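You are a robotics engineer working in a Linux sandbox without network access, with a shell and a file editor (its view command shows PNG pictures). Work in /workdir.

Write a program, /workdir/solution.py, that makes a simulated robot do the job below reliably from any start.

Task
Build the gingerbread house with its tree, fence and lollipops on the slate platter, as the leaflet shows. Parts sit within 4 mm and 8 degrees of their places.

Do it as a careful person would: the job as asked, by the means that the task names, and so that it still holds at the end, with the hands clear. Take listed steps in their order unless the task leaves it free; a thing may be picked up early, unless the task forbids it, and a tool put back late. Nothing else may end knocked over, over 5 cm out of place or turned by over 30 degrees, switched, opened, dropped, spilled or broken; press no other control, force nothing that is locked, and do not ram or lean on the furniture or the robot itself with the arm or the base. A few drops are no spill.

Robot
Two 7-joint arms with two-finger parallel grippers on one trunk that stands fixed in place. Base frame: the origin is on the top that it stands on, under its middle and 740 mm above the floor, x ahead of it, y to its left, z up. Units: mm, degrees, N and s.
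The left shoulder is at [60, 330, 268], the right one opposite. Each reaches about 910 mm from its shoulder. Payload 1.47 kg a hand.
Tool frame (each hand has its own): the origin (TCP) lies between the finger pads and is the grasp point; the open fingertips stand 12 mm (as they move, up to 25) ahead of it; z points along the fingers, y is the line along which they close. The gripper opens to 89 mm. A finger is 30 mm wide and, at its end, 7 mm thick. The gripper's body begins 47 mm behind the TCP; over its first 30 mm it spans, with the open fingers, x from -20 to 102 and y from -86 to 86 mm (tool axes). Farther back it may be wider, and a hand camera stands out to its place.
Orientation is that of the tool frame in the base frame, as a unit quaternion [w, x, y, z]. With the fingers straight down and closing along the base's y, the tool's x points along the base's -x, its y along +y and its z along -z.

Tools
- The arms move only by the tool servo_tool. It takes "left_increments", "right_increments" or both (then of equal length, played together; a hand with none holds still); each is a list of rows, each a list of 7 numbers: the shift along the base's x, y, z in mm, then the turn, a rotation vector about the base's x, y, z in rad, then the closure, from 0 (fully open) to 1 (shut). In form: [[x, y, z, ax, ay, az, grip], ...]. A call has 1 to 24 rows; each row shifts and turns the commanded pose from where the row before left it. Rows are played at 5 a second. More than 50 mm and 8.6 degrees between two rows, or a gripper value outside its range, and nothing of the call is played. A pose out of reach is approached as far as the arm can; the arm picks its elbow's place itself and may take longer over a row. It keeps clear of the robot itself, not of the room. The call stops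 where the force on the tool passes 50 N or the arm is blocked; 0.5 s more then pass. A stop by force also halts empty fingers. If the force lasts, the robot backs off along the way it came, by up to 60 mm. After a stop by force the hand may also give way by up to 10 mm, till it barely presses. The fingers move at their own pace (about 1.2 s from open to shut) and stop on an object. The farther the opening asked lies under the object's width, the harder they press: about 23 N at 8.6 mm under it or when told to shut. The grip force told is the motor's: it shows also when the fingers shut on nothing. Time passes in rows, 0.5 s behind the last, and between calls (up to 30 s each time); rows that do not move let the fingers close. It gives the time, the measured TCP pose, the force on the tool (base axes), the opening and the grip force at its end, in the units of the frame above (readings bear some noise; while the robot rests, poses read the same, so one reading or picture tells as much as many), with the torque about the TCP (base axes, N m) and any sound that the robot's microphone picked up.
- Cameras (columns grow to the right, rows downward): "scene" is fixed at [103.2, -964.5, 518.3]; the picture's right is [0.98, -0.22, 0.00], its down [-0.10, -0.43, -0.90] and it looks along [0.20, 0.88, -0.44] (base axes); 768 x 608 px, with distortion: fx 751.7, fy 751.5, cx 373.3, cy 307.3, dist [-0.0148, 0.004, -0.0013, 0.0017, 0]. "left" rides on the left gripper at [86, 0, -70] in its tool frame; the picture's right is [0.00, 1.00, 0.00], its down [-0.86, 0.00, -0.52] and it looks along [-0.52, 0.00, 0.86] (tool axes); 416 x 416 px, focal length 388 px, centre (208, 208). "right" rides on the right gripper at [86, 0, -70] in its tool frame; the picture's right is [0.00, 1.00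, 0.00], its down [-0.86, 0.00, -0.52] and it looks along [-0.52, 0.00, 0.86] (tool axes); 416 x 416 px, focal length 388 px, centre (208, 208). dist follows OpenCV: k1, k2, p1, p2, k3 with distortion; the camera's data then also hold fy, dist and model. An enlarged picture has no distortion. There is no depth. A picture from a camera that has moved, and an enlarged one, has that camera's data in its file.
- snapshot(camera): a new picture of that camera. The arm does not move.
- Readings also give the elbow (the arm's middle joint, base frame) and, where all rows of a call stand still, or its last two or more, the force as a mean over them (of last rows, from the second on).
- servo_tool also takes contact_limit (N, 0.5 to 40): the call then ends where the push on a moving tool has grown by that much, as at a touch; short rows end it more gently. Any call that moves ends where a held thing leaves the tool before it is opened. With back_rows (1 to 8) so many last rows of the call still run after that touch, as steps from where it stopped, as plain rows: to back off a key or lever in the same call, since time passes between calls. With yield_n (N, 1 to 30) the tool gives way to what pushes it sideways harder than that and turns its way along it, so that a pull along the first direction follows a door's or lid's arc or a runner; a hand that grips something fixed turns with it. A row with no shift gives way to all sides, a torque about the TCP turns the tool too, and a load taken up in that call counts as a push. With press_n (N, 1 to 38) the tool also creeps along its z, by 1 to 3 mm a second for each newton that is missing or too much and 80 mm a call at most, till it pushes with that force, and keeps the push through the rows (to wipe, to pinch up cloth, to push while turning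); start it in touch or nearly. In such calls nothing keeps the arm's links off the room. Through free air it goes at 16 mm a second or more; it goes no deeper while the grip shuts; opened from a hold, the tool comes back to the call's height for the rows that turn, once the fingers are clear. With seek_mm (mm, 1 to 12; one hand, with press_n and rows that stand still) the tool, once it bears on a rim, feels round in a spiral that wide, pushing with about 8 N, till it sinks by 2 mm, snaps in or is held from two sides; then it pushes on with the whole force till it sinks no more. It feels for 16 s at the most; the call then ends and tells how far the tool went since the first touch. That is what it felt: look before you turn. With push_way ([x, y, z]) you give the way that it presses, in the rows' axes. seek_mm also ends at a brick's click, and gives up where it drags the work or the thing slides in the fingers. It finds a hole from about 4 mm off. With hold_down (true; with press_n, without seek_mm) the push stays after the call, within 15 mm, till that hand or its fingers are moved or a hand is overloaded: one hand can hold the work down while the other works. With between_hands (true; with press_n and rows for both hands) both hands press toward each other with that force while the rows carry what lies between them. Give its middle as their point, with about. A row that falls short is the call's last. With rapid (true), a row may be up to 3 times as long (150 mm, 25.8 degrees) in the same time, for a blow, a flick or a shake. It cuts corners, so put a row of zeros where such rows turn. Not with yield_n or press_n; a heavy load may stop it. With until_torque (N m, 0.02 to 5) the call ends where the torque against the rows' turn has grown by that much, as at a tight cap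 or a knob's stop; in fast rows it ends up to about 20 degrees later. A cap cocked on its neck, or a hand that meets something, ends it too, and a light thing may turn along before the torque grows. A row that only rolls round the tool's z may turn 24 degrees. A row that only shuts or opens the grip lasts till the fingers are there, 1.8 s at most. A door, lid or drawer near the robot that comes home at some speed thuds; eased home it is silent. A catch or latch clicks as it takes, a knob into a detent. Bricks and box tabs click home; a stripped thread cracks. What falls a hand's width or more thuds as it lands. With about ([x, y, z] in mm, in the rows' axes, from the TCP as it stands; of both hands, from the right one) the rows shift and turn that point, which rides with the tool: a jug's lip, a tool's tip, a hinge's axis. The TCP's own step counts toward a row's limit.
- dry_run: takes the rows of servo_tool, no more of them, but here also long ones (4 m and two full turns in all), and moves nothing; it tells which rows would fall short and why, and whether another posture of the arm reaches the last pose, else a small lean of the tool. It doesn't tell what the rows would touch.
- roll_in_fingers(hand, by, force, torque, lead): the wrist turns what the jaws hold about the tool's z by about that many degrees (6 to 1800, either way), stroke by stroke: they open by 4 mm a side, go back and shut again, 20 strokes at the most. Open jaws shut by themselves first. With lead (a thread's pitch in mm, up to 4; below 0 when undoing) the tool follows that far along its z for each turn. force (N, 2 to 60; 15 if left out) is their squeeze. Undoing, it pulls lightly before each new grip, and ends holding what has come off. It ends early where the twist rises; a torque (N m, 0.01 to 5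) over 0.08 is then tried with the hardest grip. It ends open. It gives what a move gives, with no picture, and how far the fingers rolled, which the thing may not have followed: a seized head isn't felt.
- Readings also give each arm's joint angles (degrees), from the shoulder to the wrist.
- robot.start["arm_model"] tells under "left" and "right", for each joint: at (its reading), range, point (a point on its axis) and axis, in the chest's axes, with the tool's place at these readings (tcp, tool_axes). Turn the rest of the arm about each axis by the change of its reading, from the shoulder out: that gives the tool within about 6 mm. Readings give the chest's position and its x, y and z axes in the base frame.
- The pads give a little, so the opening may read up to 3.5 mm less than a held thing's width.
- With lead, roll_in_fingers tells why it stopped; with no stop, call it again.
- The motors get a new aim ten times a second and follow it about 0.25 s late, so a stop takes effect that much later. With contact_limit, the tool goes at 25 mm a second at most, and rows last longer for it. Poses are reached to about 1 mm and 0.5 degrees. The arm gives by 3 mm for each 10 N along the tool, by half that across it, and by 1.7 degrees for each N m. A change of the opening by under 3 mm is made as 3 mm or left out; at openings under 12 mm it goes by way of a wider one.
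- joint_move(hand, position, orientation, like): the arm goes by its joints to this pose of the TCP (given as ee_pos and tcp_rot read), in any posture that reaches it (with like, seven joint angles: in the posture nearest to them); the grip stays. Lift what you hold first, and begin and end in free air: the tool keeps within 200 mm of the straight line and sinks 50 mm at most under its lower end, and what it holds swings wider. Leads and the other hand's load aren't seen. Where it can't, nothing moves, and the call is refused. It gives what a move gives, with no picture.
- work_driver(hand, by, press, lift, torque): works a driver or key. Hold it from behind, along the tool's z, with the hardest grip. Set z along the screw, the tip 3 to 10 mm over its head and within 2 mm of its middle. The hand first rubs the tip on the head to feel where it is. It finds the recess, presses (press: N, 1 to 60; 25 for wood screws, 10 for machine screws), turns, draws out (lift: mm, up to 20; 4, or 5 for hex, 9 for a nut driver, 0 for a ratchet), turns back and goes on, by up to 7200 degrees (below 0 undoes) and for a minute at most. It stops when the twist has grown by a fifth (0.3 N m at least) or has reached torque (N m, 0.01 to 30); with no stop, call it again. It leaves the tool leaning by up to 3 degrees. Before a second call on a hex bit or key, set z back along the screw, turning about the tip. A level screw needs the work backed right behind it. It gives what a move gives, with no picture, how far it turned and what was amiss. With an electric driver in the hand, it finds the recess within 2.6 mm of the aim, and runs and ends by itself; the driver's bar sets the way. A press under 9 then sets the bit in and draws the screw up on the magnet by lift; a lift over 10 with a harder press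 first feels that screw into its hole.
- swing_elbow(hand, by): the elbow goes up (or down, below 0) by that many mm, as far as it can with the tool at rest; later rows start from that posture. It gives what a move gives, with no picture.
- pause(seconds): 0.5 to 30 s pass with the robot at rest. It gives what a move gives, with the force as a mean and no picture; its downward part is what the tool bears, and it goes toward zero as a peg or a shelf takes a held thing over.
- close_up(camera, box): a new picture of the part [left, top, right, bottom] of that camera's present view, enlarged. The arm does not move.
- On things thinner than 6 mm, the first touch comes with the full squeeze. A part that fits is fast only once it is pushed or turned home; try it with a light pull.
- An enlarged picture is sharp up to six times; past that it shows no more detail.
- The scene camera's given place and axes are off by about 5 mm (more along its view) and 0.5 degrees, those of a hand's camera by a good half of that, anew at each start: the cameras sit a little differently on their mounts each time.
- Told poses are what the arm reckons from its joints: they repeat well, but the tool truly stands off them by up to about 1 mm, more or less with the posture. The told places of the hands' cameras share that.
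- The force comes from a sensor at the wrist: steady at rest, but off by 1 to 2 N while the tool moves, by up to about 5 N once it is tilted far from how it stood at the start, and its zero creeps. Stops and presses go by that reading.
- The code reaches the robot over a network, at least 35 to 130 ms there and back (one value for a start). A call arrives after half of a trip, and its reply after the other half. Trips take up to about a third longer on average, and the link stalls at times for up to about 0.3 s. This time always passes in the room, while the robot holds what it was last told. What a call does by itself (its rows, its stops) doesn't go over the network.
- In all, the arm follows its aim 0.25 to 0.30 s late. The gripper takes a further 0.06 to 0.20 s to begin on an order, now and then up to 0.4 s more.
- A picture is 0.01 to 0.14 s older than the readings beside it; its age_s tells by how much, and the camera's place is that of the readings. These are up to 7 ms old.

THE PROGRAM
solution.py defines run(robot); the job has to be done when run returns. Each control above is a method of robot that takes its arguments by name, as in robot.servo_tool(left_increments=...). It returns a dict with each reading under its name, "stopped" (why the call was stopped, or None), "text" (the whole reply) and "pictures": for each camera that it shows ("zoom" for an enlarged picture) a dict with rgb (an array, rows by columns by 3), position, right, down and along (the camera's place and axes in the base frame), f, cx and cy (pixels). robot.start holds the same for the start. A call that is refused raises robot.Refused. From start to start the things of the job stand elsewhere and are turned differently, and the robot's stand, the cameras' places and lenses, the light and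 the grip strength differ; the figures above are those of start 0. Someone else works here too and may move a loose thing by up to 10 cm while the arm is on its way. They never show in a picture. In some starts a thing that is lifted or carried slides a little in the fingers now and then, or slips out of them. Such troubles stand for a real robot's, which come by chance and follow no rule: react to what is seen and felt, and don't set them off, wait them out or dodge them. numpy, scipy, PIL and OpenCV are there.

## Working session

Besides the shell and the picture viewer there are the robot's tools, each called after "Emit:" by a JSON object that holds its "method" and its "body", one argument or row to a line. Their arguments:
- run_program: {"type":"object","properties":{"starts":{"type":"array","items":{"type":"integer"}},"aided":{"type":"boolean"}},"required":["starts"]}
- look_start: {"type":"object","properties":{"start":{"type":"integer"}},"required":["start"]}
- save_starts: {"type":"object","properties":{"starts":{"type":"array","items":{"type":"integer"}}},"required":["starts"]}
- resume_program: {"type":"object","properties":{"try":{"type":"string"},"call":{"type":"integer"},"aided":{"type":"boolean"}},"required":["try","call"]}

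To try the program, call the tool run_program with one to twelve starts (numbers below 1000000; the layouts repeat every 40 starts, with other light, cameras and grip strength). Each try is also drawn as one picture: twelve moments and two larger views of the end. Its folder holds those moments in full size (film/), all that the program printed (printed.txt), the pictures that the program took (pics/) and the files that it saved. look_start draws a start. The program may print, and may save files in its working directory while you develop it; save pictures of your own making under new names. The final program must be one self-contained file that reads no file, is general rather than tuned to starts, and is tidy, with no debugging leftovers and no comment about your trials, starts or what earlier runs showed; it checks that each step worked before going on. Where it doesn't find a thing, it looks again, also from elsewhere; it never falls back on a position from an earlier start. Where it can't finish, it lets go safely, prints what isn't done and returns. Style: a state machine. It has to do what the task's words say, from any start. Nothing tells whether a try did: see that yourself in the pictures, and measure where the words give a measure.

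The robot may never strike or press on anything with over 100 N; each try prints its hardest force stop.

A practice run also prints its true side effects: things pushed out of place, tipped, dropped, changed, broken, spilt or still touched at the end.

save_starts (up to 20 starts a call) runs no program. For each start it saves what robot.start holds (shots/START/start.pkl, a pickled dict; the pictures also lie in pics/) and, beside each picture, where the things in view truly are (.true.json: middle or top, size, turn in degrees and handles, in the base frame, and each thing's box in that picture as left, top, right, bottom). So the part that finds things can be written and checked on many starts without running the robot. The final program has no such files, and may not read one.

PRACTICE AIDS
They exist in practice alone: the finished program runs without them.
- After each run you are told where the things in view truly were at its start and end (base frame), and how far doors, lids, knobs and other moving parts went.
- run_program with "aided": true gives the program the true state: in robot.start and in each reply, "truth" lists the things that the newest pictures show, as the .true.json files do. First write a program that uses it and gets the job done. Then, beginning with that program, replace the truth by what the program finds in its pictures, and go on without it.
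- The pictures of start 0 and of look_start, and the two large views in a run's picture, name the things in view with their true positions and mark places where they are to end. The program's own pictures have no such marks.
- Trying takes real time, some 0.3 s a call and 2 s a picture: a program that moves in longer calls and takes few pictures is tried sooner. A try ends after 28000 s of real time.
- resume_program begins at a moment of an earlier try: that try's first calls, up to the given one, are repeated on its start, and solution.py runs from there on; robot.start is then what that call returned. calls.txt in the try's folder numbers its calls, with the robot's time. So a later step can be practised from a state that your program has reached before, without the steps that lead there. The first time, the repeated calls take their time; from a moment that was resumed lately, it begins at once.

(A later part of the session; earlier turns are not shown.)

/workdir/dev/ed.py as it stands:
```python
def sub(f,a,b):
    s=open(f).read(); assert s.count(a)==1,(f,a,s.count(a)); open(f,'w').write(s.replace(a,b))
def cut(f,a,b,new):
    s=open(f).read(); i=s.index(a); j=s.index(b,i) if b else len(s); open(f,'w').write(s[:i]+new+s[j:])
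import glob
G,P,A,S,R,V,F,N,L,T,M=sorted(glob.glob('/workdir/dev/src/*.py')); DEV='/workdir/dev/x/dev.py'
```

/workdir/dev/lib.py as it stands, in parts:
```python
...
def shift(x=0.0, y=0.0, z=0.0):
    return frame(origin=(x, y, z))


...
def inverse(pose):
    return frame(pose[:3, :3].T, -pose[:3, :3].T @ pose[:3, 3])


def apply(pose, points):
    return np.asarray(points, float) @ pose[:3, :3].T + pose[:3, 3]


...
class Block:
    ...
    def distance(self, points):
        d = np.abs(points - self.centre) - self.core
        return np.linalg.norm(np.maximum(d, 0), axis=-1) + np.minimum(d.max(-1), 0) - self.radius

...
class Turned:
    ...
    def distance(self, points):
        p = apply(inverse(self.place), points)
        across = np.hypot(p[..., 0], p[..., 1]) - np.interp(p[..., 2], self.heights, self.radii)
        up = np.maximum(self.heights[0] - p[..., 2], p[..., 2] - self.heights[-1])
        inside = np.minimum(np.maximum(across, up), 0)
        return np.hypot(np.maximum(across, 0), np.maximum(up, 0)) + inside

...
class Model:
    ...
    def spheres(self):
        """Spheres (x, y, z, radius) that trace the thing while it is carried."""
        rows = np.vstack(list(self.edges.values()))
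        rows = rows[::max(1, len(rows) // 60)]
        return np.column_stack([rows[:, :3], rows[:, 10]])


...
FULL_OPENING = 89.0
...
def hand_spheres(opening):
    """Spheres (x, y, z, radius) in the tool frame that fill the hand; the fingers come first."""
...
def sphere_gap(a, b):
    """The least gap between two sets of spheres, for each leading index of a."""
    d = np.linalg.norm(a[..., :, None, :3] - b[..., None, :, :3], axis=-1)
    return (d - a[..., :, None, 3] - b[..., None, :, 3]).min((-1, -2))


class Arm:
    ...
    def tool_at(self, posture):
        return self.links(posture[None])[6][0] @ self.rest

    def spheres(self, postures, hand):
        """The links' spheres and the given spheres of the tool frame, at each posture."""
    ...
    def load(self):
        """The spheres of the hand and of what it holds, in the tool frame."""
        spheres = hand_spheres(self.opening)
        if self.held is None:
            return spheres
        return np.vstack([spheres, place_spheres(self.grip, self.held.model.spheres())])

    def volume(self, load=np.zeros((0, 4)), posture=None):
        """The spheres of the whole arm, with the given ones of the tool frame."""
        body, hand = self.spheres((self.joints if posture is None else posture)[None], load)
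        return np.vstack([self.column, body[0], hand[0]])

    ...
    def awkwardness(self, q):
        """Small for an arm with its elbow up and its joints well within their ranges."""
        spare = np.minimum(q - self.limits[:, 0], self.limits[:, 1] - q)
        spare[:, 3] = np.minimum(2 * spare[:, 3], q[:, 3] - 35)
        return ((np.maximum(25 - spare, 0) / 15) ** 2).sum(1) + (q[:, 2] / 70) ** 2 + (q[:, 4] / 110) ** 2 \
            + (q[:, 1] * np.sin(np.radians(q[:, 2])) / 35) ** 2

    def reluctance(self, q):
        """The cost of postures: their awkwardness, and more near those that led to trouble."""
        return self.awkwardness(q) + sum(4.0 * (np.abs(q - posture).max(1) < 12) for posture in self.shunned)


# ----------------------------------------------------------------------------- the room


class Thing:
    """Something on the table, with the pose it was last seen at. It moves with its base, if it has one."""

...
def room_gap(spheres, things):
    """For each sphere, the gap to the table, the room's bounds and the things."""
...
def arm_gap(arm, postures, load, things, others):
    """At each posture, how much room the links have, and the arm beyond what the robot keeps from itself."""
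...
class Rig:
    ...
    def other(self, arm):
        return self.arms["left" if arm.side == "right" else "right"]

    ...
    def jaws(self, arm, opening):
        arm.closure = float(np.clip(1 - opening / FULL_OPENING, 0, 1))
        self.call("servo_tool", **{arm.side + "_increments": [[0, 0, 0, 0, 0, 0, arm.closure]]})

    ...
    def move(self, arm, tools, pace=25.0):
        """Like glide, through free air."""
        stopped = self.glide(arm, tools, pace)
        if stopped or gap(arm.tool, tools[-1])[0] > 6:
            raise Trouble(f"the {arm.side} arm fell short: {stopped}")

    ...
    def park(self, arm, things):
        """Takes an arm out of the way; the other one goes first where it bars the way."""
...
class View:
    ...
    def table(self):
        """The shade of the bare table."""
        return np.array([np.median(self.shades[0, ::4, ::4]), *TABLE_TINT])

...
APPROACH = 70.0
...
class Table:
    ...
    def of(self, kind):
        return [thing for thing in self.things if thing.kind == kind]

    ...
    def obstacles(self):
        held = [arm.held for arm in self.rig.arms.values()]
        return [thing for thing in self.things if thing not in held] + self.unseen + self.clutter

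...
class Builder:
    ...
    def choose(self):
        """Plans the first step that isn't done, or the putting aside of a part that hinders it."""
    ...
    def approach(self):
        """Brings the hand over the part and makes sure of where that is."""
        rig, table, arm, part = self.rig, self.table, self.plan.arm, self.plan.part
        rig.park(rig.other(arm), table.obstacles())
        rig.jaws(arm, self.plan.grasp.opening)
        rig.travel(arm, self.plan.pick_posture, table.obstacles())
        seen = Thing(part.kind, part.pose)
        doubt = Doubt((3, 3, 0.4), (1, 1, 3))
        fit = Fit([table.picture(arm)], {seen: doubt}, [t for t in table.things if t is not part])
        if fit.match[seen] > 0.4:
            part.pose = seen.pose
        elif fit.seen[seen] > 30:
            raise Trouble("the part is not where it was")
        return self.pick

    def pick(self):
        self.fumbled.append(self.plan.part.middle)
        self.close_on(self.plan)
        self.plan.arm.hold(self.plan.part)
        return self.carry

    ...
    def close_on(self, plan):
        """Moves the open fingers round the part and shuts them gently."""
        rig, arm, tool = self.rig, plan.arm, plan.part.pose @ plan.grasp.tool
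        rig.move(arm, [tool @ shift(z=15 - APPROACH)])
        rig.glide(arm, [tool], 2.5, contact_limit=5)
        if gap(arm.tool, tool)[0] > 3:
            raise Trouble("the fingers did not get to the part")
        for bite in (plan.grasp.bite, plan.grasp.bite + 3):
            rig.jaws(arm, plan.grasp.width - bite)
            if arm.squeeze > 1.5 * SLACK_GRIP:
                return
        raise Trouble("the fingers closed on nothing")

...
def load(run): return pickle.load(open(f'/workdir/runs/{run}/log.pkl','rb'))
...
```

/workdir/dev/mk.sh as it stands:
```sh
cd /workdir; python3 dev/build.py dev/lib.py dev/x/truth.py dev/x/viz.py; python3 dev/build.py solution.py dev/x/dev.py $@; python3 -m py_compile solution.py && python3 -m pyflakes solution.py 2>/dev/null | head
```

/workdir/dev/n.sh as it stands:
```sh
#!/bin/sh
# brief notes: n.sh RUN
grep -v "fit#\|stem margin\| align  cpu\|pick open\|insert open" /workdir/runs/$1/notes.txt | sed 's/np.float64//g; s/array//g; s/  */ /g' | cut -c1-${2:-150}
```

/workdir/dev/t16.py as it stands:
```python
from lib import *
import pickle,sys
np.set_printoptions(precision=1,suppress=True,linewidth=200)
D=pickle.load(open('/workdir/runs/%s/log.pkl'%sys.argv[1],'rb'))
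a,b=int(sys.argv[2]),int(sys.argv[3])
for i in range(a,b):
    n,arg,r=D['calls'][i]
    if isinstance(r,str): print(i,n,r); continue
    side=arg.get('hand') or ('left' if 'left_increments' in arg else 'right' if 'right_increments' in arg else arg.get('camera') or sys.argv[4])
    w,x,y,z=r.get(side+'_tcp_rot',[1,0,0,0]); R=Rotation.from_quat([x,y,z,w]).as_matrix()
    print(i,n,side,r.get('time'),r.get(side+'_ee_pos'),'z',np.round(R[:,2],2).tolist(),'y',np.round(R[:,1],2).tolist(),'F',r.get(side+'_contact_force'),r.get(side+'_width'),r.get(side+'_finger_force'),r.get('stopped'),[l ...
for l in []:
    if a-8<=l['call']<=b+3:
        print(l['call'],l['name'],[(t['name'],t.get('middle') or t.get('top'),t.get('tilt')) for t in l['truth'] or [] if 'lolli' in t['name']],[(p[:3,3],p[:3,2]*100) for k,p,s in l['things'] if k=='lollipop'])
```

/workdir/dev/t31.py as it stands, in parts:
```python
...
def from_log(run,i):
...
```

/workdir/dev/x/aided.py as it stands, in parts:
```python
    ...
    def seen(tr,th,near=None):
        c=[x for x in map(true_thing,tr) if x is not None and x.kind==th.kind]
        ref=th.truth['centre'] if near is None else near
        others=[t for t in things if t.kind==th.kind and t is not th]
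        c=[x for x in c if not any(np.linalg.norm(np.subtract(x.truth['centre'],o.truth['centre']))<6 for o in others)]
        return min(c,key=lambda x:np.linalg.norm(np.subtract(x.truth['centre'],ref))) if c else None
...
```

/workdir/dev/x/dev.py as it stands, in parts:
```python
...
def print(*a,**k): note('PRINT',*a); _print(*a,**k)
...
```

```bash
cd /workdir/dev; cat > t70.py <<'EOF'
from t31 import *
np.set_printoptions(precision=0,suppress=True,linewidth=200)
run='049_start53'; D=load(run)
i=max(i for i,l in enumerate(D['log']) if l['call']<=692); B,_=from_log(run,i); arm=B.rig.arms['left']; oth=B.rig.arms['right']
now={}
for k,(n,a,r) in enumerate(D['calls']):
    if not isinstance(r,str) and 'left_joint angles' in r: now=r
    if k>686 and k<800 and n=='joint_move' and a['hand']=='left':
        q=np.array(a['like']); oth.joints=np.array(now['right_joint angles']); 
        body,hand=arm.spheres(q[None],hand_spheres(34)); trunk=B.table.of('trunk')[0]
        print(k,'REF' if isinstance(r,str) else 'ok ',np.array(a['position']),q,'trunk body %.0f hand %.0f'%(room_gap(body[0,2:],[trunk]).min(),(trunk.distance(hand[0,:,:3])-hand[0,:,3]).min()),'gap %.0f'%arm_gap(arm,q[None],hand_spheres(34),B.table.obstacles(),oth.volume(oth.load()))[0],'elbow',body[0,5:7,:3].mean(0))
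print(arm.limits.T)
EOF
python3 t70.py
```

```text
690 ok  [439. 126. 269.] [ 36.  -7.  -1. 118. -15.  72. -41.] trunk body 107 hand 300 gap 97 elbow [ 74. 321. 565.]
691 REF [ 216. -138.   94.] [ 80.  17.  -1. 119. -29.  50. -63.] trunk body 53 hand 79 gap 6 elbow [ 84. 194. 532.]
692 REF [ 216. -138.   94.] [ 80.  17.  -1. 119. -29.  50. -63.] trunk body 53 hand 79 gap 6 elbow [ 84. 194. 532.]
693 ok  [359. -16. 169.] [ 58.   5.  -1. 121. -21.  60. -52.] trunk body 92 hand 192 gap 82 elbow [103. 264. 555.]
694 ok  [501. -40. 341.] [ 72.  30. -16.  75. -49.  96. -45.] trunk body 42 hand 281 gap 32 elbow [132. 153. 496.]
695 REF [ 216. -138.   94.] [ 80.  17.  -1. 119. -29.  50. -63.] trunk body 53 hand 79 gap 6 elbow [ 84. 194. 532.]
696 ok  [ 330. -133.  128.] [ 70.  18.  -3. 113. -31.  50. -61.] trunk body 41 hand 147 gap 31 elbow [110. 197. 530.]
697 REF [ 216. -138.   94.] [ 80.  17.  -1. 119. -29.  50. -63.] trunk body 53 hand 79 gap 6 elbow [ 84. 194. 532.]
698 ok  [ 330. -133.  152.] [ 68.  16.   0. 112. -31.  54. -62.] trunk body 41 hand 148 gap 31 elbow [109. 206. 534.]
699 ok  [469. 165. 299.] [ 30.  -7.  -0. 114. -16.  74. -41.] trunk body 102 hand 327 gap 92 elbow [ 72. 323. 565.]
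700 ok  [360. 380. 400.] [ -8. -31.  -1. 117.  -0.  94. -19.] trunk body 41 hand 375 gap 31 elbow [-47. 315. 545.]
716 ok  [436. 120. 263.] [ 43.  -7.  -8. 119. -12.  71. -42.] trunk body 103 hand 298 gap 93 elbow [ 77. 324. 565.]
717 REF [ 215. -138.   95.] [ 93.  18. -14. 120. -24.  48. -66.] trunk body 47 hand 77 gap 6 elbow [ 65. 192. 532.]
718 REF [ 215. -138.   95.] [ 93.  18. -14. 120. -24.  48. -66.] trunk body 47 hand 77 gap 6 elbow [ 65. 192. 532.]
719 REF [ 215. -138.   95.] [ 93.  18. -14. 120. -24.  48. -66.] trunk body 47 hand 77 gap 6 elbow [ 65. 192. 532.]
720 ok  [462. 399. 479.] [ -0. -34.  -6. 119.  -6.  64. -25.] trunk body 30 hand 367 gap 20 elbow [-63. 335. 539.]
721 ok  [478.  74. 296.] [ 46.  -8. -10. 119. -15.  56. -45.] trunk body 97 hand 288 gap 87 elbow [ 72. 331. 565.]
722 REF [ 215. -138.   95.] [ 93.  18. -14. 120. -24.  48. -66.] trunk body 47 hand 77 gap 6 elbow [ 65. 192. 532.]
723 ok  [360. 380. 400.] [ -8. -31.  -1. 117.  -0.  94. -19.] trunk body 41 hand 375 gap 31 elbow [-47. 315. 545.]
740 ok  [430. 117. 268.] [ 48.  -8. -14. 118. -10.  72. -44.] trunk body 97 hand 293 gap 87 elbow [ 76. 330. 565.]
741 ok  [ 215. -137.  120.] [105.  16. -26. 119. -20.  51. -70.] trunk body 85 hand 76 gap 13 elbow [ 51. 203. 537.]
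742 REF [ 215. -137.   95.] [104.  19. -26. 120. -19.  47. -69.] trunk body 73 hand 76 gap 7 elbow [ 48. 190. 530.]
743 REF [ 215. -137.   95.] [104.  19. -26. 120. -19.  47. -69.] trunk body 73 hand 76 gap 7 elbow [ 48. 190. 530.]
744 ok  [ 228. -167.  156.] [105.  14. -27. 118. -27.  48. -74.] trunk body 96 hand 73 gap 12 elbow [ 53. 214. 542.]
745 REF [ 215. -137.   95.] [104.  19. -26. 120. -19.  47. -69.] trunk body 73 hand 76 gap 7 elbow [ 48. 190. 530.]
746 REF [ 215. -137.   95.] [104.  19. -26. 120. -19.  47. -69.] trunk body 73 hand 76 gap 7 elbow [ 48. 190. 530.]
747 ok  [446. 123. 288.] [ 46.  -9. -11. 117. -14.  71. -46.] trunk body 93 hand 301 gap 83 elbow [ 71. 334. 565.]
748 ok  [360. 380. 400.] [ -8. -31.  -1. 117.  -0.  94. -19.] trunk body 41 hand 375 gap 31 elbow [-47. 315. 545.]
764 ok  [443. 137. 270.] [ 26.  -6.  10. 118. -19.  74. -38.] trunk body 113 hand 296 gap 103 elbow [ 73. 314. 565.]
765 REF [ 215. -138.   95.] [ 60.  19.  21. 119. -37.  53. -57.] trunk body 59 hand 78 gap 6 elbow [114. 199. 530.]
766 REF [ 215. -138.   95.] [ 60.  19.  21. 119. -37.  53. -57.] trunk body 59 hand 78 gap 6 elbow [114. 199. 530.]
767 ok  [346. -22. 263.] [ 27.  10.  17.  98.  12.  89. -37.] trunk body 130 hand 234 gap 120 elbow [144. 270. 547.]
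768 REF [ 215. -138.   95.] [ 60.  19.  21. 119. -37.  53. -57.] trunk body 59 hand 78 gap 6 elbow [114. 199. 530.]
769 ok  [122. -67. 122.] [ 56. -14.  28. 156.  -3.  18.  -6.] trunk body 71 hand 35 gap 50 elbow [ 26. 336. 564.]
770 REF [ 215. -138.   95.] [ 60.  19.  21. 119. -37.  53. -57.] trunk body 59 hand 78 gap 6 elbow [114. 199. 530.]
771 ok  [381.  97. 254.] [ 23. -23.  15. 137.  -1.  56. -13.] trunk body 69 hand 220 gap 59 elbow [ -6. 344. 558.]
772 ok  [360. 380. 400.] [ -8. -31.  -1. 117.  -0.  94. -19.] trunk body 41 hand 375 gap 31 elbow [-47. 315. 545.]
788 ok  [438. 141. 275.] [ 20.  -7.  17. 117. -20.  76. -38.] trunk body 115 hand 290 gap 105 elbow [ 69. 310. 565.]
789 ok  [ 215. -138.  120.] [ 47.  18.  36. 117. -39.  59. -57.] trunk body 59 hand 78 gap 12 elbow [128. 213. 533.]
790 REF [ 215. -138.   95.] [ 48.  21.  34. 118. -42.  56. -54.] trunk body 58 hand 78 gap 5 elbow [136. 202. 526.]
791 REF [ 215. -138.   95.] [ 48.  21.  34. 118. -42.  56. -54.] trunk body 58 hand 78 gap 5 elbow [136. 202. 526.]
792 REF [ 215. -138.   95.] [ 48.  21.  34. 118. -42.  56. -54.] trunk body 58 hand 78 gap 5 elbow [136. 202. 526.]
793 ok  [469.  -5. 360.] [ 28.  -2.  28. 109. -48.  68. -60.] trunk body 95 hand 186 gap 85 elbow [ 79. 292. 563.]
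794 ok  [495. 269. 617.] [  8. -23.  20. 102. -56.  76. -65.] trunk body 69 hand 216 gap 59 elbow [-11. 323. 557.]
795 ok  [475.  -8. 348.] [ 28.  -1.  27. 110. -49.  66. -59.] trunk body 99 hand 190 gap 89 elbow [ 85. 290. 562.]
796 REF [ 215. -138.   95.] [ 48.  21.  34. 118. -42.  56. -54.] trunk body 58 hand 78 gap 5 elbow [136. 202. 526.]
797 ok  [360. 380. 400.] [ -8. -31.  -1. 117.  -0.  94. -19.] trunk body 41 hand 375 gap 31 elbow [-47. 315. 545.]
[[-175.  -75. -175.   -3. -175.    8. -175.]
 [ 175.  118.  175.  181.  175.  178.  175.]]
```

```bash
cd /workdir/dev; cat > t71.py <<'EOF'
from t31 import *
import glob,os
np.set_printoptions(precision=0,suppress=True,linewidth=200)
rows=[]
for run in sorted(os.path.basename(p) for p in glob.glob('/workdir/runs/04[3-9]*')):
    try: D=load(run); B,_=from_log(run,8)
    except Exception as e: continue
    now=D['start']; seen=set()
    for k,(n,a,r) in enumerate(D['calls']):
        if n=='joint_move':
            arm=B.rig.arms[a['hand']]; oth=B.rig.other(arm); q=np.array(a['like']); oth.joints=np.array(now[oth.side+'_joint angles'])
            ok=not isinstance(r,str)
            if ok: q=np.array(r[arm.side+'_joint angles'])
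            load_=hand_spheres(min(89,now[arm.side+'_width']))
            body,hand=arm.spheres(q[None],load_); others=oth.volume(hand_spheres(min(89,now[oth.side+'_width'])))
            root=np.concatenate([arm.column[None],body[:,:4]],axis=1)
            own=min(sphere_gap(hand,root)[0]-26,sphere_gap(body[:,10:],root)[0]-31)
            allm=np.vstack([body[0],hand[0]]); d=np.linalg.norm(allm[:,None,:3]-others[None,:,:3],axis=-1)-allm[:,None,3]-others[None,:,3]
            i,j=np.unravel_index(d.argmin(),d.shape)
            tr=B.table.of('trunk')[0]; tb=room_gap(body[0,2:],[tr]).min(); th=(tr.distance(hand[0,:,:3])-hand[0,:,3]).min()
            key=(ok,tuple(np.round(a['position'],-1)))
            if key not in seen: rows.append((run,k,ok,own,d.min()-45,i,j,tb,th))
            seen.add(key)
        if not isinstance(r,str) and 'left_joint angles' in r: now=r
print(len(rows))
for r in sorted(rows,key=lambda r:r[4]):
    if r[4]<16 or not r[2]: print(r[0],r[1],'ok ' if r[2] else 'REF','own %.0f other %.0f (%d,%d) trunk %.0f %.0f'%r[3:])
EOF
python3 t71.py | head -70
```

```text
5168
047_start27 460 ok  own 207 other -38 (51,16) trunk -57 67
047_start27 465 ok  own 143 other -34 (61,14) trunk 55 54
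047_start27 461 ok  own 165 other -33 (69,16) trunk -17 83
043_start20 248 ok  own 176 other -32 (69,16) trunk 46 79
047_start27 458 REF own 173 other -28 (51,17) trunk 8 77
047_start27 457 REF own 168 other -27 (51,17) trunk -4 80
047_start27 464 ok  own 137 other -25 (30,17) trunk 63 80
043_start20 246 REF own 156 other -24 (69,16) trunk 10 67
043_start20 245 REF own 154 other -23 (69,16) trunk 3 49
043_start20 244 REF own 154 other -23 (51,16) trunk 14 51
043_start20 249 ok  own 166 other -19 (19,16) trunk 23 77
046_start14 540 ok  own 153 other -18 (36,20) trunk 12 61
046_start25 551 ok  own 216 other -15 (67,20) trunk -46 66
047_start27 456 ok  own 214 other -14 (51,16) trunk -44 70
043_start26 231 ok  own 231 other -12 (10,19) trunk 55 208
043_start19 465 ok  own 241 other -9 (3,75) trunk 138 184
047_start27 466 ok  own 132 other -7 (62,14) trunk 75 54
043_start19 218 ok  own 223 other -6 (67,39) trunk 96 181
043_start7 494 ok  own 206 other 0 (59,4) trunk 71 85
047_start24 423 ok  own 259 other 0 (10,18) trunk 70 272
049_start57 186 ok  own 167 other 1 (13,3) trunk 84 60
049_start69 748 ok  own 166 other 2 (0,75) trunk 126 285
049_start57 188 ok  own 187 other 2 (1,76) trunk 42 452
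047_start25 353 ok  own 208 other 2 (67,10) trunk 46 157
049_start57 236 REF own -45 other 2 (59,76) trunk 76 66
049_start59 715 ok  own 46 other 2 (19,40) trunk 52 279
047_start25 276 ok  own 171 other 3 (69,9) trunk 39 62
046_start25 437 ok  own 204 other 3 (67,10) trunk 48 153
049_start59 301 ok  own 167 other 4 (67,9) trunk 102 62
048_start44 258 ok  own 194 other 4 (67,10) trunk 45 135
049_start66 789 REF own 202 other 4 (66,9) trunk 94 57
044_start15 388 ok  own 50 other 4 (66,19) trunk 16 116
048_start44 426 ok  own 58 other 5 (19,36) trunk 113 263
047_start27 124 ok  own 53 other 5 (19,47) trunk 53 121
043_start19 186 ok  own 167 other 5 (67,9) trunk 102 63
049_start69 230 REF own 188 other 6 (0,68) trunk 41 382
049_start53 691 REF own 184 other 6 (66,10) trunk 53 79
044_start15 307 ok  own 164 other 6 (67,9) trunk 92 65
049_start69 232 REF own 168 other 6 (0,68) trunk 22 372
049_start63 157 ok  own 45 other 6 (19,47) trunk 49 107
049_start53 818 REF own 183 other 6 (64,10) trunk 66 77
044_start15 389 ok  own 44 other 6 (66,19) trunk 21 108
049_start69 767 ok  own 176 other 6 (67,45) trunk 64 52
046_start25 83 ok  own 146 other 6 (11,78) trunk 93 34
049_start53 816 REF own 180 other 7 (66,10) trunk 65 76
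047_start24 787 ok  own 255 other 7 (9,19) trunk 134 192
046_start21 681 ok  own 91 other 7 (30,40) trunk 81 140
047_start27 463 ok  own 179 other 7 (51,14) trunk 47 74
046_start11 162 ok  own 157 other 7 (30,47) trunk 95 48
047_start15 690 ok  own 151 other 7 (64,78) trunk 106 37
043_start19 223 ok  own 234 other 7 (67,10) trunk 57 196
044_start15 284 ok  own 230 other 7 (69,39) trunk 73 256
049_start57 192 ok  own 31 other 8 (1,76) trunk 17 188
049_start59 725 ok  own 157 other 8 (30,60) trunk 51 129
049_start59 263 ok  own 128 other 8 (69,78) trunk 57 196
046_start25 1502 ok  own 259 other 8 (12,16) trunk 78 174
046_start25 418 ok  own 189 other 8 (51,17) trunk 32 27
048_start40 685 ok  own 67 other 8 (66,60) trunk 147 165
044_start15 641 ok  own 263 other 9 (69,7) trunk 81 238
048_start41 346 ok  own 245 other 9 (67,10) trunk 51 214
047_start24 463 ok  own 111 other 9 (11,18) trunk 73 48
048_start67 186 ok  own 131 other 9 (59,74) trunk 33 121
043_start26 274 ok  own 117 other 9 (59,19) trunk 47 49
044_start13 185 ok  own 124 other 9 (59,75) trunk 47 92
043_start5 253 ok  own 248 other 9 (11,18) trunk 116 286
049_start66 674 ok  own 63 other 9 (19,40) trunk 103 259
043_start20 442 ok  own 216 other 9 (66,9) trunk 47 123
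049_start53 288 ok  own 257 other 9 (67,10) trunk 47 234
048_start67 283 ok  own 250 other 9 (67,19) trunk 123 272Traceback (most recent call last):
  File "/workdir/dev/t71.py", line 27, in <module>
    if r[4]<16 or not r[2]: print(r[0],r[1],'ok ' if r[2] else 'REF','own %.0f other %.0f (%d,%d) trunk %.0f %.0f'%r[3:])
                            ~~~~~^^^^^^^^^^^^^^^^^^^^^^^^^^^^^^^^^^^^^^^^^^^^^^^^^^^^^^^^^^^^^^^^^^^^^^^^^^^^^^^^^^^^^^^^
BrokenPipeError: [Errno 32] Broken pipe
```

```bash
cd /workdir/dev; python3 t71.py > o1.txt; grep REF o1.txt | awk '$7>=10' | head -50; sh n.sh 047_start27 | awk '$1>430 && $1<480' | cut -c1-150; python3 - <<'EOF'
from lib import *
D=load('047_start27')
for k in range(452,468):
    n,a,r=D['calls'][k]
    if isinstance(r,str): print(k,n,a.get('hand'),np.round(a['position']),np.round(a['like']),r[:40])
    else: print(k,n,a.get('hand'),r.get('left_ee_pos'),r.get('left_joint angles'),r.get('right_ee_pos'),r.get('right_joint angles'))
EOF
```

```text
049_start53 889 REF own 196 other 10 (65,10) trunk 53 77
046_start23 559 REF own 3 other 14 (30,26) trunk 91 105
046_start14 547 REF own 217 other 14 (51,20) trunk 77 70
046_start14 552 REF own 217 other 23 (51,20) trunk 69 66
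046_start14 548 REF own 218 other 23 (51,20) trunk 54 71
046_start14 550 REF own 217 other 26 (51,19) trunk 65 93
049_start57 234 REF own 173 other 50 (0,65) trunk 91 74
043_start26 232 REF own 29 other 68 (11,9) trunk 42 52
043_start9 216 REF own 26 other 68 (11,9) trunk 44 53
049_start57 491 REF own 229 other 108 (13,16) trunk 63 108
046_start14 551 REF own 211 other 111 (19,19) trunk 20 83
047_start17 408 REF own 78 other 163 (66,9) trunk 25 68
047_start17 463 REF own 77 other 164 (66,9) trunk 27 70
046_start23 582 REF own 15 other 171 (59,41) trunk 104 67
048_start44 253 REF own 71 other 246 (0,68) trunk 31 243
047_start25 348 REF own 73 other 252 (0,68) trunk 30 242
046_start23 535 REF own 5 other 309 (30,9) trunk 106 127
044_start21 217 REF own 152 other 370 (59,20) trunk 32 338
047_start28 441 REF own 112 other 380 (12,9) trunk 138 289
044_start13 337 REF own 84 other 396 (12,9) trunk 155 297
047_start17 275 REF own 93 other 429 (1,9) trunk 145 351
048_start41 364 REF own 70 other 429 (12,9) trunk 129 304
 439 858 fallen#64 roof (([ 429.4, -163.8, 30.1]), ([-0.1, 0. , 1. ]), ([-0.1, -1. , -0. ])) cpu 5
 439 858 search cpu 9
 439 858 == right roof left cost 1.8 width 16 
 451 895 low carry n 22 fall mean 73 max 89 astray 53
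 458 914 REFUSED joint_move it found no way there; nothing moved
 459 914 REFUSED joint_move it found no way there; nothing moved
 460 914 REFUSED joint_move it found no way there; nothing moved
452 snapshot None None None None None
453 joint_move right [425.5, -123.4, 135.8] [42.7, 46.2, 22.6, 66.5, -26.5, 91.3, -22.9] [412.7, -426.8, 600.4] [-5.0, -37.3, 0.3, 104.7, -18.4, 74.1, -48.4]
454 joint_move right [425.5, -123.5, 135.8] [42.7, 46.2, 22.6, 66.5, -26.5, 91.3, -22.9] [407.8, -63.9, 622.9] [32.4, -35.6, 8.7, 113.3, -22.2, 45.7, -40.7]
455 joint_move right [425.5, -123.4, 135.8] [42.7, 46.2, 22.6, 66.5, -26.5, 91.3, -22.9] [48.8, 156.0, 625.4] [-0.6, -42.4, 41.6, 87.9, -117.9, -50.6, 84.3]
456 joint_move right [425.6, -123.4, 135.8] [42.7, 46.2, 22.6, 66.5, -26.5, 91.3, -22.9] [243.1, 142.1, 604.2] [-15.5, -50.3, 42.1, 103.9, -111.6, -31.1, 73.2]
457 joint_move right [343.  57. 602.] [ 26. -38.  22. 126. -78.  16.  14.] it found no way there; nothing moved
458 joint_move right [341.  71. 601.] [ 29. -35.  22. 124. -76.  19.   7.] it found no way there; nothing moved
459 joint_move right [335.  74. 599.] [ 24. -37.  27. 124. -71.  20.   4.] it found no way there; nothing moved
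460 joint_move right [425.5, -123.5, 135.8] [42.7, 46.2, 22.6, 66.5, -26.5, 91.3, -22.9] [281.7, 112.2, 610.4] [-21.7, -57.9, 40.8, 107.7, -111.0, -27.1, 71.7]
461 joint_move right [425.5, -123.5, 135.8] [42.7, 46.2, 22.6, 66.5, -26.5, 91.3, -22.9] [398.5, 21.1, 569.6] [9.0, -39.6, 31.4, 127.8, -72.5, 18.6, 4.5]
462 joint_move right [425.4, -123.5, 135.8] [42.7, 46.2, 22.6, 66.5, -26.5, 91.3, -22.9] [63.4, 129.5, 695.9] [62.2, -36.6, 24.6, 114.1, -66.1, 29.4, -18.4]
463 joint_move right [425.5, -123.5, 135.8] [42.7, 46.2, 22.6, 66.5, -26.5, 91.3, -22.9] [164.6, 144.4, 574.7] [59.6, -31.7, 23.3, 121.4, -62.0, 38.0, -26.5]
464 joint_move right [425.5, -123.5, 135.7] [42.7, 46.2, 22.6, 66.5, -26.5, 91.3, -22.9] [216.9, -6.4, 449.8] [73.2, -50.4, 4.2, 139.0, -30.8, 56.2, -85.8]
465 joint_move right [425.6, -123.3, 135.8] [42.7, 46.2, 22.6, 66.5, -26.5, 91.3, -22.9] [260.6, 28.1, 351.1] [59.9, -28.9, 19.6, 136.8, -45.4, 61.2, -46.5]
466 joint_move right [425.5, -123.6, 135.8] [42.7, 46.3, 22.6, 66.5, -26.5, 91.3, -22.9] [247.9, 19.9, 272.1] [62.2, -23.6, 17.7, 141.0, -41.2, 59.3, -56.4]
467 joint_move right [425.5, -123.5, 135.8] [42.7, 46.2, 22.6, 66.5, -26.5, 91.3, -22.9] [245.7, -41.6, 210.5] [62.5, -20.9, 16.6, 145.8, -36.6, 65.5, -63.3]
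```

```bash
cd /workdir/dev; grep -n "def plan_view" -B12 -A36 src/06_view.py; python3 t16.py 049_start69 738 756 right | cut -c1-170;  python3 t16.py 043_start19 460 467 right | cut -c1-170
```

```text
66-
67-
68-def hidden(eye, points, things, robot):
69-    """Which points the things or the robot's spheres hide from an eye."""
70-    ways, lengths = unit(eye - points), np.linalg.norm(eye - points, axis=1)
71-    robot = robot[np.linalg.norm(robot[:, :3] - eye, axis=1) > robot[:, 3] + 5]
72-    offsets = robot[:, :3] - points[:, None]
73-    along = np.clip(dot(offsets, ways[:, None]), 0, lengths[:, None])
74-    behind = (np.linalg.norm(offsets - along[..., None] * ways[:, None], axis=-1) < robot[:, 3]).any(1)
75-    return behind | strikes(points, ways, lengths, things)
76-
77-
78:def plan_view(arm, points, options, things, others, screens):
79-    """The cost and posture of the (cost, tool pose) option that best shows the points past the screening spheres."""
80-    load, best = arm.load(), (np.inf, None)
81-    for cost, tool in sorted(options, key=lambda option: option[0]):
82-        if cost >= best[0]:
83-            break
84-        hand = place_spheres(tool, load)
85-        if min(room_gap(hand, things).min(), sphere_gap(hand, others), lowest(hand) - arm.floor + 32) < TRAVEL_MARGIN:
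86-            continue
87-        eye = (tool @ CAMERA_MOUNT)[:3, 3]
88-        cost += 6 * hidden(eye, points, things, np.vstack([hand, screens])).mean()
89-        postures = arm.postures(tool)[::3] if cost < best[0] else []
90-        if len(postures):
91-            costs = cost + 0.3 * arm.reluctance(postures) + np.abs(postures - arm.joints).sum(1) / 600
92-            postures, costs = postures[np.argsort(costs)[:30]], np.sort(costs)[:30]
93-            free = np.flatnonzero(arm_gap(arm, postures, load, things, others) > 10)
94-            if len(free) and costs[free[0]] < best[0] - 0.05 and plan_route(arm, postures[free[0]], things, others):
95-                best = costs[free[0]], postures[free[0]]
96-    return best
97-
98-
738 servo_tool right 1423.7 [253.0, 19.5, 57.6] z [0.62, -0.46, -0.63] y [-0.56, -0.83, 0.05] F [1.1, -1.8, 2.3] 18.4 1.0 None []
739 servo_tool right 1424.5 [252.5, 18.4, 57.5] z [0.62, -0.46, -0.63] y [-0.56, -0.83, 0.05] F [1.5, -1.3, 0.7] 18.4 1.7 None []
740 servo_tool right 1425.7 [252.5, 18.4, 57.4] z [0.62, -0.46, -0.63] y [-0.56, -0.83, 0.05] F [1.2, -1.4, 0.1] 26.0 0.1 None []
741 servo_tool right 1427.3 [225.1, 39.1, 85.3] z [0.62, -0.46, -0.63] y [-0.56, -0.83, 0.05] F [1.3, -1.6, 0.0] 26.0 0.0 None []
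742 pause right 1428.6 [225.3, 38.9, 85.1] z [0.62, -0.46, -0.63] y [-0.56, -0.83, 0.05] F [1.4, -1.6, 0.0] 26.0 0.0 None []
743 snapshot right None None z [0.0, 0.0, 1.0] y [0.0, 1.0, 0.0] F None None None None []
744 pause right 1430.1 [225.3, 38.9, 85.1] z [0.62, -0.46, -0.63] y [-0.56, -0.83, 0.05] F [1.4, -1.7, 0.0] 26.0 0.1 None []
745 close_up left None None z [0.0, 0.0, 1.0] y [0.0, 1.0, 0.0] F None None None None []
746 servo_tool right 1431.7 [225.3, 38.9, 85.1] z [0.62, -0.46, -0.63] y [-0.56, -0.83, 0.05] F [1.5, -1.7, 0.0] 29.1 0.1 None []
747 servo_tool right 1432.5 [225.3, 38.9, 85.1] z [0.62, -0.46, -0.63] y [-0.56, -0.83, 0.05] F [1.4, -1.6, 0.0] 29.1 0.1 None []
748 joint_move left 1437.9 [374.4, 145.6, 131.9] z [-0.38, 0.04, -0.92] y [0.22, -0.97, -0.13] F [1.2, 0.8, 0.2] 14.0 0.1 None []
749 joint_move left 1440.1 [427.4, 313.8, 512.6] z [0.17, 0.87, -0.46] y [-0.69, -0.23, -0.69] F [3.4, 0.0, -1.0] 14.0 0.1 None []
750 joint_move it found no way there; nothing moved
751 joint_move it found no way there; nothing moved
752 joint_move it found no way there; nothing moved
753 joint_move it found no way there; nothing moved
754 joint_move right 1441.4 [226.2, 39.6, 135.3] z [0.62, -0.46, -0.64] y [-0.56, -0.83, 0.05] F [1.3, -1.6, 0.4] 29.1 0.1 None []
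755 joint_move right 1443.8 [423.3, -253.4, 266.1] z [-0.13, -0.41, -0.9] y [-0.42, -0.8, 0.43] F [1.0, -0.9, 1.4] 29.1 0.0 None []
460 snapshot right None None z [0.0, 0.0, 1.0] y [0.0, 1.0, 0.0] F None None None None []
461 pause right 812.0 [269.1, 57.2, 92.5] z [0.22, -0.51, -0.83] y [0.92, 0.4, 0.0] F [-0.2, -1.1, 0.5] 25.9 0.1 None []
462 close_up left None None z [0.0, 0.0, 1.0] y [0.0, 1.0, 0.0] F None None None None []
463 servo_tool right 813.7 [269.1, 57.1, 92.4] z [0.22, -0.51, -0.83] y [0.92, 0.4, 0.0] F [0.2, -1.2, 0.4] 28.8 0.1 None []
464 servo_tool right 814.5 [269.0, 57.1, 92.4] z [0.22, -0.51, -0.83] y [0.92, 0.4, 0.0] F [0.0, -1.1, 0.4] 28.8 0.1 None []
465 joint_move left 815.4 [304.9, -74.9, 164.0] z [-0.09, 0.47, -0.88] y [-0.98, -0.18, 0.0] F [0.8, 0.3, -0.1] 19.4 0.1 None []
466 joint_move left 817.9 [359.5, 380.0, 399.9] z [0.0, -0.0, -1.0] y [-0.17, -0.98, -0.0] F [0.3, 0.0, 0.3] 19.4 0.0 None []
```

```bash
cd /workdir/dev; cat > e93.py <<'EOF'
from ed import *
sub(M,'''        rig.move(arm, [tool @ shift(z=15 - APPROACH)])
''','''        ahead = apply(inverse(arm.tool), tool[:3, 3])[2]
        rig.move(arm, [tool @ shift(z=15 - min(ahead, APPROACH))])
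''')
sub(M,'''        self.fumbled.append(self.plan.part.middle)
        self.close_on(self.plan)
''','''        self.close_on(self.plan)
''')
sub(M,'''self.plan.arm, self.plan.part
        rig.park(rig.other(arm), table.obstacles())
        rig.jaws(arm, self.plan.grasp.opening)''','''self.plan.arm, self.plan.part
        self.fumbled.append(part.middle)
        rig.park(rig.other(arm), table.obstacles())
        rig.jaws(arm, self.plan.grasp.opening)''')
cut(A,'    def reluctance(self, q):',None,'''    def reluctance(self, q):
        """The cost of postures: their awkwardness, and more where the joints or the hand stand as they did at a trouble."""
        cost = self.awkwardness(q)
        if self.shunned:
            marks = hand_spheres(FULL_OPENING)[[0, -4, -1]]
            hands, former = (self.spheres(np.array(postures), marks)[1] for postures in (q, self.shunned))
            cost += 2 * (np.abs(q[:, None] - self.shunned).max(-1) < 12).sum(1)
            cost += 2 * (np.abs(hands[:, None] - former).max((-1, -2)) < 20).sum(1)
        return cost
''')
EOF
PYTHONPATH=. python3 e93.py; sh mk.sh; cat t55.py; cat > t72.py <<'EOF'
from t55 import *
np.set_printoptions(precision=0,suppress=True,linewidth=200)
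run='049_start53'; D=load(run)
i=min(i for i,l in enumerate(D['log']) if l['call']>700); B,_=from_log(run,i)
for k in range(5):
    B.choose(); p=B.plan
    if not p: print('none'); break
    print(p.arm.side,round(p.cost,1),p.arm.tool_at(p.pick_posture)[:3,2:].T*[[100],[1]],p.landing.ghost.base is None); p.arm.shunned+=[p.pick_posture]
EOF
python3 t72.py
```

```text
from t50 import *
import sys
def describe(B):
    t0=time.process_time(); st=B.choose(); p=B.plan; dt=time.process_time()-t0
    if not p:
        out=st.__name__
        for part in B.candidates():
            n=plan_nudge(B.rig,part,B.table.obstacles(),B.table.inland,B.fumbled)
            out+=' '+(str((n[0].side,(n[3]-n[2])[:3,3].round())) if n else 'none')
        return out+' cpu %.0f'%dt
    return '%s cost %.1f w %.0f %s to %s cpu %.0f'%(p.arm.side,p.cost,p.grasp.width,'HANDOVER' if p.then else 'direct' if p.landing.ghost.base else 'RELAY',p.landing.ghost.middle.round(),dt)
if __name__=='__main__':
  for a in sys.argv[1:]:
    run,fit,*n=a.split(':'); B,D,part=fallen_state(run,int(fit))
    B.fumbled=[part.middle]*int(n[0] if n else 0)
    print(a,part.kind,part.middle.round(),'->',describe(B))
    if B.plan: print('     tool z',(part.pose@B.plan.grasp.tool)[:3,2],'y',(part.pose@B.plan.grasp.tool)[:3,1])
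left 3.1 [[  36.   12.  -93.]
 [ 216. -138.   94.]] False
left 4.2 [[  36.   12.  -93.]
 [ 216. -138.   94.]] False
left 6.3 [[  36.   12.  -93.]
 [ 216. -138.   94.]] False
left 8.4 [[  36.   12.  -93.]
 [ 216. -138.   94.]] False
left 10.6 [[  36.   12.  -93.]
 [ 216. -138.   94.]] False
```

```bash
cd /workdir/dev; python3 t55.py 049_start53:104:2 049_start53:104:3; sh n.sh 049_start66 | grep -B3 -A22 "candy stick: the part has left" | cut -c1-160; sh n.sh 049_start57 | grep -B6 -A12 "no free way" | cut -c1-160
```

```text
049_start53:104:2 lollipop [ 259. -124.    7.] -> nudge ('left', array([-17.,  52.,   0.])) cpu 20
049_start53:104:3 lollipop [ 259. -124.    7.] -> left cost 3.1 w 19 direct to [ 306. -105.   38.] cpu 0
     tool z [ 0.36  0.12 -0.93] y [-0.31  0.95  0.  ]
 353 670 check misfit 1.0 0.2 cpu 0
 353 670 == candy stick left cost 0.5 width 12 
 366 696 INJECTED DROP at [322.8 -90.1 121.1] fall 115
 367 698 PRINT candy stick: the part has left the fingers
 383 726 fallen#53 candy stick (([322.6, -88.6, 17.9]), ([ 0.1, -1. , 0. ]), ([-1. , -0.1, 0. ])) m0.83 cpu 2
 383 726 TRUTH off 170 striped candy stick [154.0, -107.0, 12.0] tilt 0
 383 726 PRINT candy stick: no part is in sight and in reach
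 398 768 fallen#57 candy stick (([322.6, -88.6, 17.4]), ([ 0.1, -1. , 0. ]), ([-1. , -0.1, 0. ])) m0.84 cpu 3
 407 806 PRINT candy stick: the part had to be nudged
 420 828 fallen#61 candy stick (([332.6, -88.1, 18. ]), ([-0., 1., 0.]), ([ 1., 0., -0.])) m0.77 cpu 3
 420 828 TRUTH off 11 striped candy stick [322.0, -88.0, 18.0] tilt 19
 429 863 PRINT candy stick: the part had to be nudged
 442 887 fallen#65 candy stick (([344.5, -85.4, 17.5]), ([ 0., -1., 0.]), ([-1., -0., 0.])) m0.81 cpu 3
 442 887 TRUTH off 13 striped candy stick [332.0, -87.0, 18.0] tilt 18
 451 923 PRINT candy stick: the part had to be nudged
 464 951 fallen#69 candy stick (([364.3, -85.6, 17.3]), ([ 0., -1., 0.]), ([-1., -0., 0.])) m0.76 cpu 2
 464 951 TRUTH off 20 striped candy stick [344.0, -85.0, 18.0] tilt 18
 464 951 == candy stick left cost 2.9 width 12 
 478 990 low carry n 41 fall mean 78 max 129 astray 7
 499 1013 check misfit 0.9 0.6 cpu 0
 499 1013 == forked tree right cost 1.0 width 6 
 510 1031 INJECTED DROP at [ 373.7 -240.6 69. ] fall 41
 511 1032 PRINT forked tree: the part has left the fingers
 528 1060 fallen#79 forked tree (([ 372.5, -240.9, 46.4]), ([1., 0., 0.]), ([-0., -0., 1.])) m0.79 cpu 1
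 528 1060 TRUTH off 40 forked tree biscuit [382.0, -283.0, 37.0] tilt 0
 528 1060 == forked tree left cost 0.4 width 6 
 170 351 TRUTH off 38 gingerbread back gable [451.0, 131.0, 52.0] tilt 0
 170 351 TRUTH off 7 pointed tree biscuit [436.0, -329.0, 45.0] tilt 0
 170 351 == back gable left cost 8.3 width 71 HANDOVER
 184 419 low carry n 63 fall mean 127 max 255 astray 207
 187 427 carry cpu 17
 188 428 hand_over open 68.5 squeeze 4.7 cpu 15
 188 428 PRINT back gable: no free way for the right arm
 201 482 TRUTH off 113 gingerbread back gable [514.0, 115.0, 3.0] tilt 90
 201 482 search cpu 243
 207 502 low carry n 42 fall mean 101 max 138 astray 323
 214 513 hand_over open 67.6 squeeze 3.4 cpu 1
 214 513 PRINT back gable: the part has turned in the fingers
 235 566 REFUSED joint_move it found no way there; nothing moved
 237 568 REFUSED joint_move it found no way there; nothing moved
 241 574 TRUTH off 25 gingerbread back gable [187.0, -234.0, 97.0] tilt 42
 241 574 search cpu 20
 249 597 low carry n 25 fall mean 48 max 98 astray 217
 253 603 STOPPED joint_move stopped (left hand): the held thing left the tool; the commanded pose is now the measured one
 253 603 PRINT back gable: the part has left the fingers
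```

```bash
cd /workdir/dev; cat build.py mk.sh; cat src/01_geom.py; sed -n 1,118p src/02_parts.py
```

```text
import sys,glob
# usage: build.py out [extra files...]   (concatenates dev/src/*.py and the extras)
out=sys.argv[1]
parts=[open(f).read() for f in sorted(glob.glob('/workdir/dev/src/*.py'))]+[open(f).read() for f in sys.argv[2:]]
open(out,'w').write('\n\n\n'.join(p.strip('\n') for p in parts)+'\n')
cd /workdir; python3 dev/build.py dev/lib.py dev/x/truth.py dev/x/viz.py; python3 dev/build.py solution.py dev/x/dev.py $@; python3 -m py_compile solution.py && python3 -m pyflakes solution.py 2>/dev/null | head
"""Builds the gingerbread house, tree, fence and lollipops on the slate platter.

Every thing has a solid model. The models are fitted to the hand cameras' pictures to learn
where things are, and they keep the arms clear of those things. A state machine takes the
parts in the leaflet's order: find, pick, carry, line up, insert, check.
Lengths are in mm, angles in degrees, poses are 4 x 4 matrices in the base frame.
"""
import collections
import functools
import itertools

import cv2
import numpy as np
from scipy.spatial.transform import Rotation

# ----------------------------------------------------------------------------- geometry

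X, Y, Z = np.eye(3)


def unit(v):
    v = np.asarray(v, float)
    return v / np.maximum(np.linalg.norm(v, axis=-1, keepdims=True), 1e-9)


def dot(a, b):
    return (a * b).sum(-1)


def frame(rotation=np.eye(3), origin=(0, 0, 0)):
    pose = np.eye(4)
    pose[:3, :3] = rotation
    pose[:3, 3] = origin
    return pose


def shift(x=0.0, y=0.0, z=0.0):
    return frame(origin=(x, y, z))


def turn(axis, degrees):
    return frame(Rotation.from_rotvec(np.radians(degrees) * unit(axis)).as_matrix())


def inverse(pose):
    return frame(pose[:3, :3].T, -pose[:3, :3].T @ pose[:3, 3])


def apply(pose, points):
    return np.asarray(points, float) @ pose[:3, :3].T + pose[:3, 3]


def moved(pose, by):
    return frame(pose[:3, :3], pose[:3, 3] + by)


def rotation_vector(start, end):
    return Rotation.from_matrix(end[:3, :3] @ start[:3, :3].T).as_rotvec()


def gap(a, b):
    """Distance and angle between two poses."""
    return np.linalg.norm(a[:3, 3] - b[:3, 3]), np.degrees(np.linalg.norm(rotation_vector(a, b)))


def blend(start, end, share):
    rotation = Rotation.from_rotvec(share * rotation_vector(start, end)).as_matrix()
    return frame(rotation @ start[:3, :3], (1 - share) * start[:3, 3] + share * end[:3, 3])


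def angle_between(a, b):
    return np.degrees(np.arccos(np.clip(dot(unit(a), unit(b)), -1, 1)))


def angle_about(axis, a, b):
    """The turn about an axis, in radians, that brings direction a nearest to b."""
    return np.arctan2(dot(axis, np.cross(a, b)), dot(a, b) - dot(axis, a) * dot(axis, b))


def spin(axis, radians):
    """Rotation matrices about one axis, one for each angle."""
    k = np.cross(np.eye(3), axis)
    a = np.asarray(radians)[..., None, None]
    return np.eye(3) + np.sin(a) * k + (1 - np.cos(a)) * (k @ k)


def heading(degrees):
    return np.array([np.cos(np.radians(degrees)), np.sin(np.radians(degrees)), 0.0])


def bearing(v):
    return np.degrees(np.arctan2(v[1], v[0]))


def z_along(direction, origin):
    """A pose whose z is the direction and whose y is level."""
    z = unit(direction)
    y = unit(np.cross(Z, z)) if abs(z[2]) < 0.99999 else Y
    return frame(np.column_stack([np.cross(y, z), y, z]), origin)


# ----------------------------------------------------------------------------- solids
# A solid gives distance(points), negative inside, and its edges. An edge sample is a row of
# centre, tangent, mean normal, cosine of the normals' spread and the radius it is rounded by.


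def edge(centre, tangent, normal, spread, radius):
    return [*centre, *unit(tangent), *unit(normal), np.cos(np.radians(spread)), radius]


def along_line(a, b, step):
    count = max(1, int(round(np.linalg.norm(b - a) / step)))
    return [a + (b - a) * (i + 0.5) / count for i in range(count)]


class Block:
    """A box with rounded edges; a ball or a rod where the rounding takes up its size."""

    def __init__(self, centre, size, radius=0.0, colour=None):
        self.centre, self.radius, self.colour = np.array(centre, float), radius, colour
        self.core = np.maximum(np.array(size) / 2 - radius, 0)
        self.bounds = [self.centre - self.core - radius, self.centre + self.core + radius]

    def distance(self, points):
        d = np.abs(points - self.centre) - self.core
        return np.linalg.norm(np.maximum(d, 0), axis=-1) + np.minimum(d.max(-1), 0) - self.radius

    def edges(self):
        rows = []
        for i in np.flatnonzero(self.core > 0.5):
            t, u, v = np.roll(np.eye(3), -i, axis=0)
            for su, sv in itertools.product((-1, 1), repeat=2):
                middle = self.centre + self.core * (su * u + sv * v)
                for c in along_line(middle - self.core * t, middle + self.core * t, 2.5):
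                    rows.append(edge(c, t, su * u + sv * v, 45, self.radius))
        if not self.core.any():
            for t in np.random.default_rng(0).normal(size=(30, 3)):
                rows.append(edge(self.centre, t, Z, 180, self.radius))
        return rows


class Turned:
    """A solid of revolution about z, given by (height, radius) pairs from below."""

    def __init__(self, profile, colour=None, place=np.eye(4)):
        self.heights, self.radii = np.array(profile, float).T
        self.colour, self.place = colour, place
        sides = (-self.radii.max(), self.radii.max())
        self.bounds = apply(place, list(itertools.product(sides, sides, self.heights)))

    def distance(self, points):
        p = apply(inverse(self.place), points)
        across = np.hypot(p[..., 0], p[..., 1]) - np.interp(p[..., 2], self.heights, self.radii)
        up = np.maximum(self.heights[0] - p[..., 2], p[..., 2] - self.heights[-1])
        inside = np.minimum(np.maximum(across, up), 0)
        return np.hypot(np.maximum(across, 0), np.maximum(up, 0)) + inside

    def edges(self):
        rows = []
        turning = self.place[:3, :3]
        for c in along_line(self.heights[0] * Z, self.heights[-1] * Z, 2.0):
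            radius = np.interp(c[2], self.heights, self.radii)
            rows.append(edge(apply(self.place, c), turning @ Z, Z, 180, radius))
        slopes = [-90, *np.degrees(np.arctan2(-np.diff(self.radii), np.diff(self.heights))), 90]
        for height, radius, below, above in zip(self.heights, self.radii, slopes, slopes[1:]):
            slope = np.radians(below + above) / 2
            for out in map(heading, range(0, 360, 40 if radius < 4 else 20)):
                rows.append(edge(apply(self.place, radius * out + height * Z), turning @ np.cross(Z, out),
                                 turning @ (out * np.cos(slope) + Z * np.sin(slope)), (above - below) / 2, 0))
        return rows


class Footprint:
    """The marked cells of a plane grid."""

    def __init__(self, marked, low, cell):
        self.low, self.high, self.cell = low, low + cell * (np.array(marked.shape[::-1]) - 1), cell
        self.field = cell * (cv2.distanceTransform(1 - marked, cv2.DIST_L2, 5) - cv2.distanceTransform(marked, cv2.DIST_L2, 5))

    def distance(self, points, over, border=0.0):
        """From the prism on the cells and a border round them, for points that lie so far over its nearer face."""
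        near = np.clip(points, self.low, self.high)
        cell = ((near - self.low) / self.cell + 0.5).astype(int)
        flat = self.field[cell[..., 1], cell[..., 0]] + np.hypot(*np.moveaxis(points - near, -1, 0)) - border
        return np.hypot(np.maximum(flat, 0), np.maximum(over, 0)) + np.minimum(np.maximum(flat, over), 0)


class Clutter:
    """Unknown things that stand on a footprint on the table."""

    HEIGHT, colour = 46.0, None

    def __init__(self, footprint):
        self.footprint, self.bounds = footprint, [(*footprint.low, 0), (*footprint.high, self.HEIGHT)]

    def distance(self, points):
        return self.footprint.distance(points[..., :2], points[..., 2] - self.HEIGHT, 12)


class Biscuit:
    """A flat shape in the x-z plane, given by the half of its outline on the +x side."""

    HALF_THICKNESS, BEVEL, CELL, BORDER = 3.0, 0.7, 0.25, 12.0
    colour = "biscuit"

    def __init__(self, half):
        self.outline = np.array(half + [(-x, z) for x, z in half[::-1] if x > 0], float)
        self.bounds = [(x, y, z) for x, z in self.outline for y in (-self.HALF_THICKNESS, self.HALF_THICKNESS)]
        low = self.outline.min(0) - self.BORDER
        columns, rows = np.round((self.outline.max(0) + self.BORDER - low) / self.CELL).astype(int) + 1
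        inside = np.zeros((rows, columns), np.uint8)
        cv2.fillPoly(inside, [np.round((self.outline - low) / self.CELL).astype(np.int32)], 1)
        self.footprint = Footprint(inside, low, self.CELL)

    def distance(self, points):
        return self.footprint.distance(points[..., ::2], np.abs(points[..., 1]) - self.HALF_THICKNESS)

    def edges(self):
        corners = np.insert(self.outline, 1, 0, axis=1)
```

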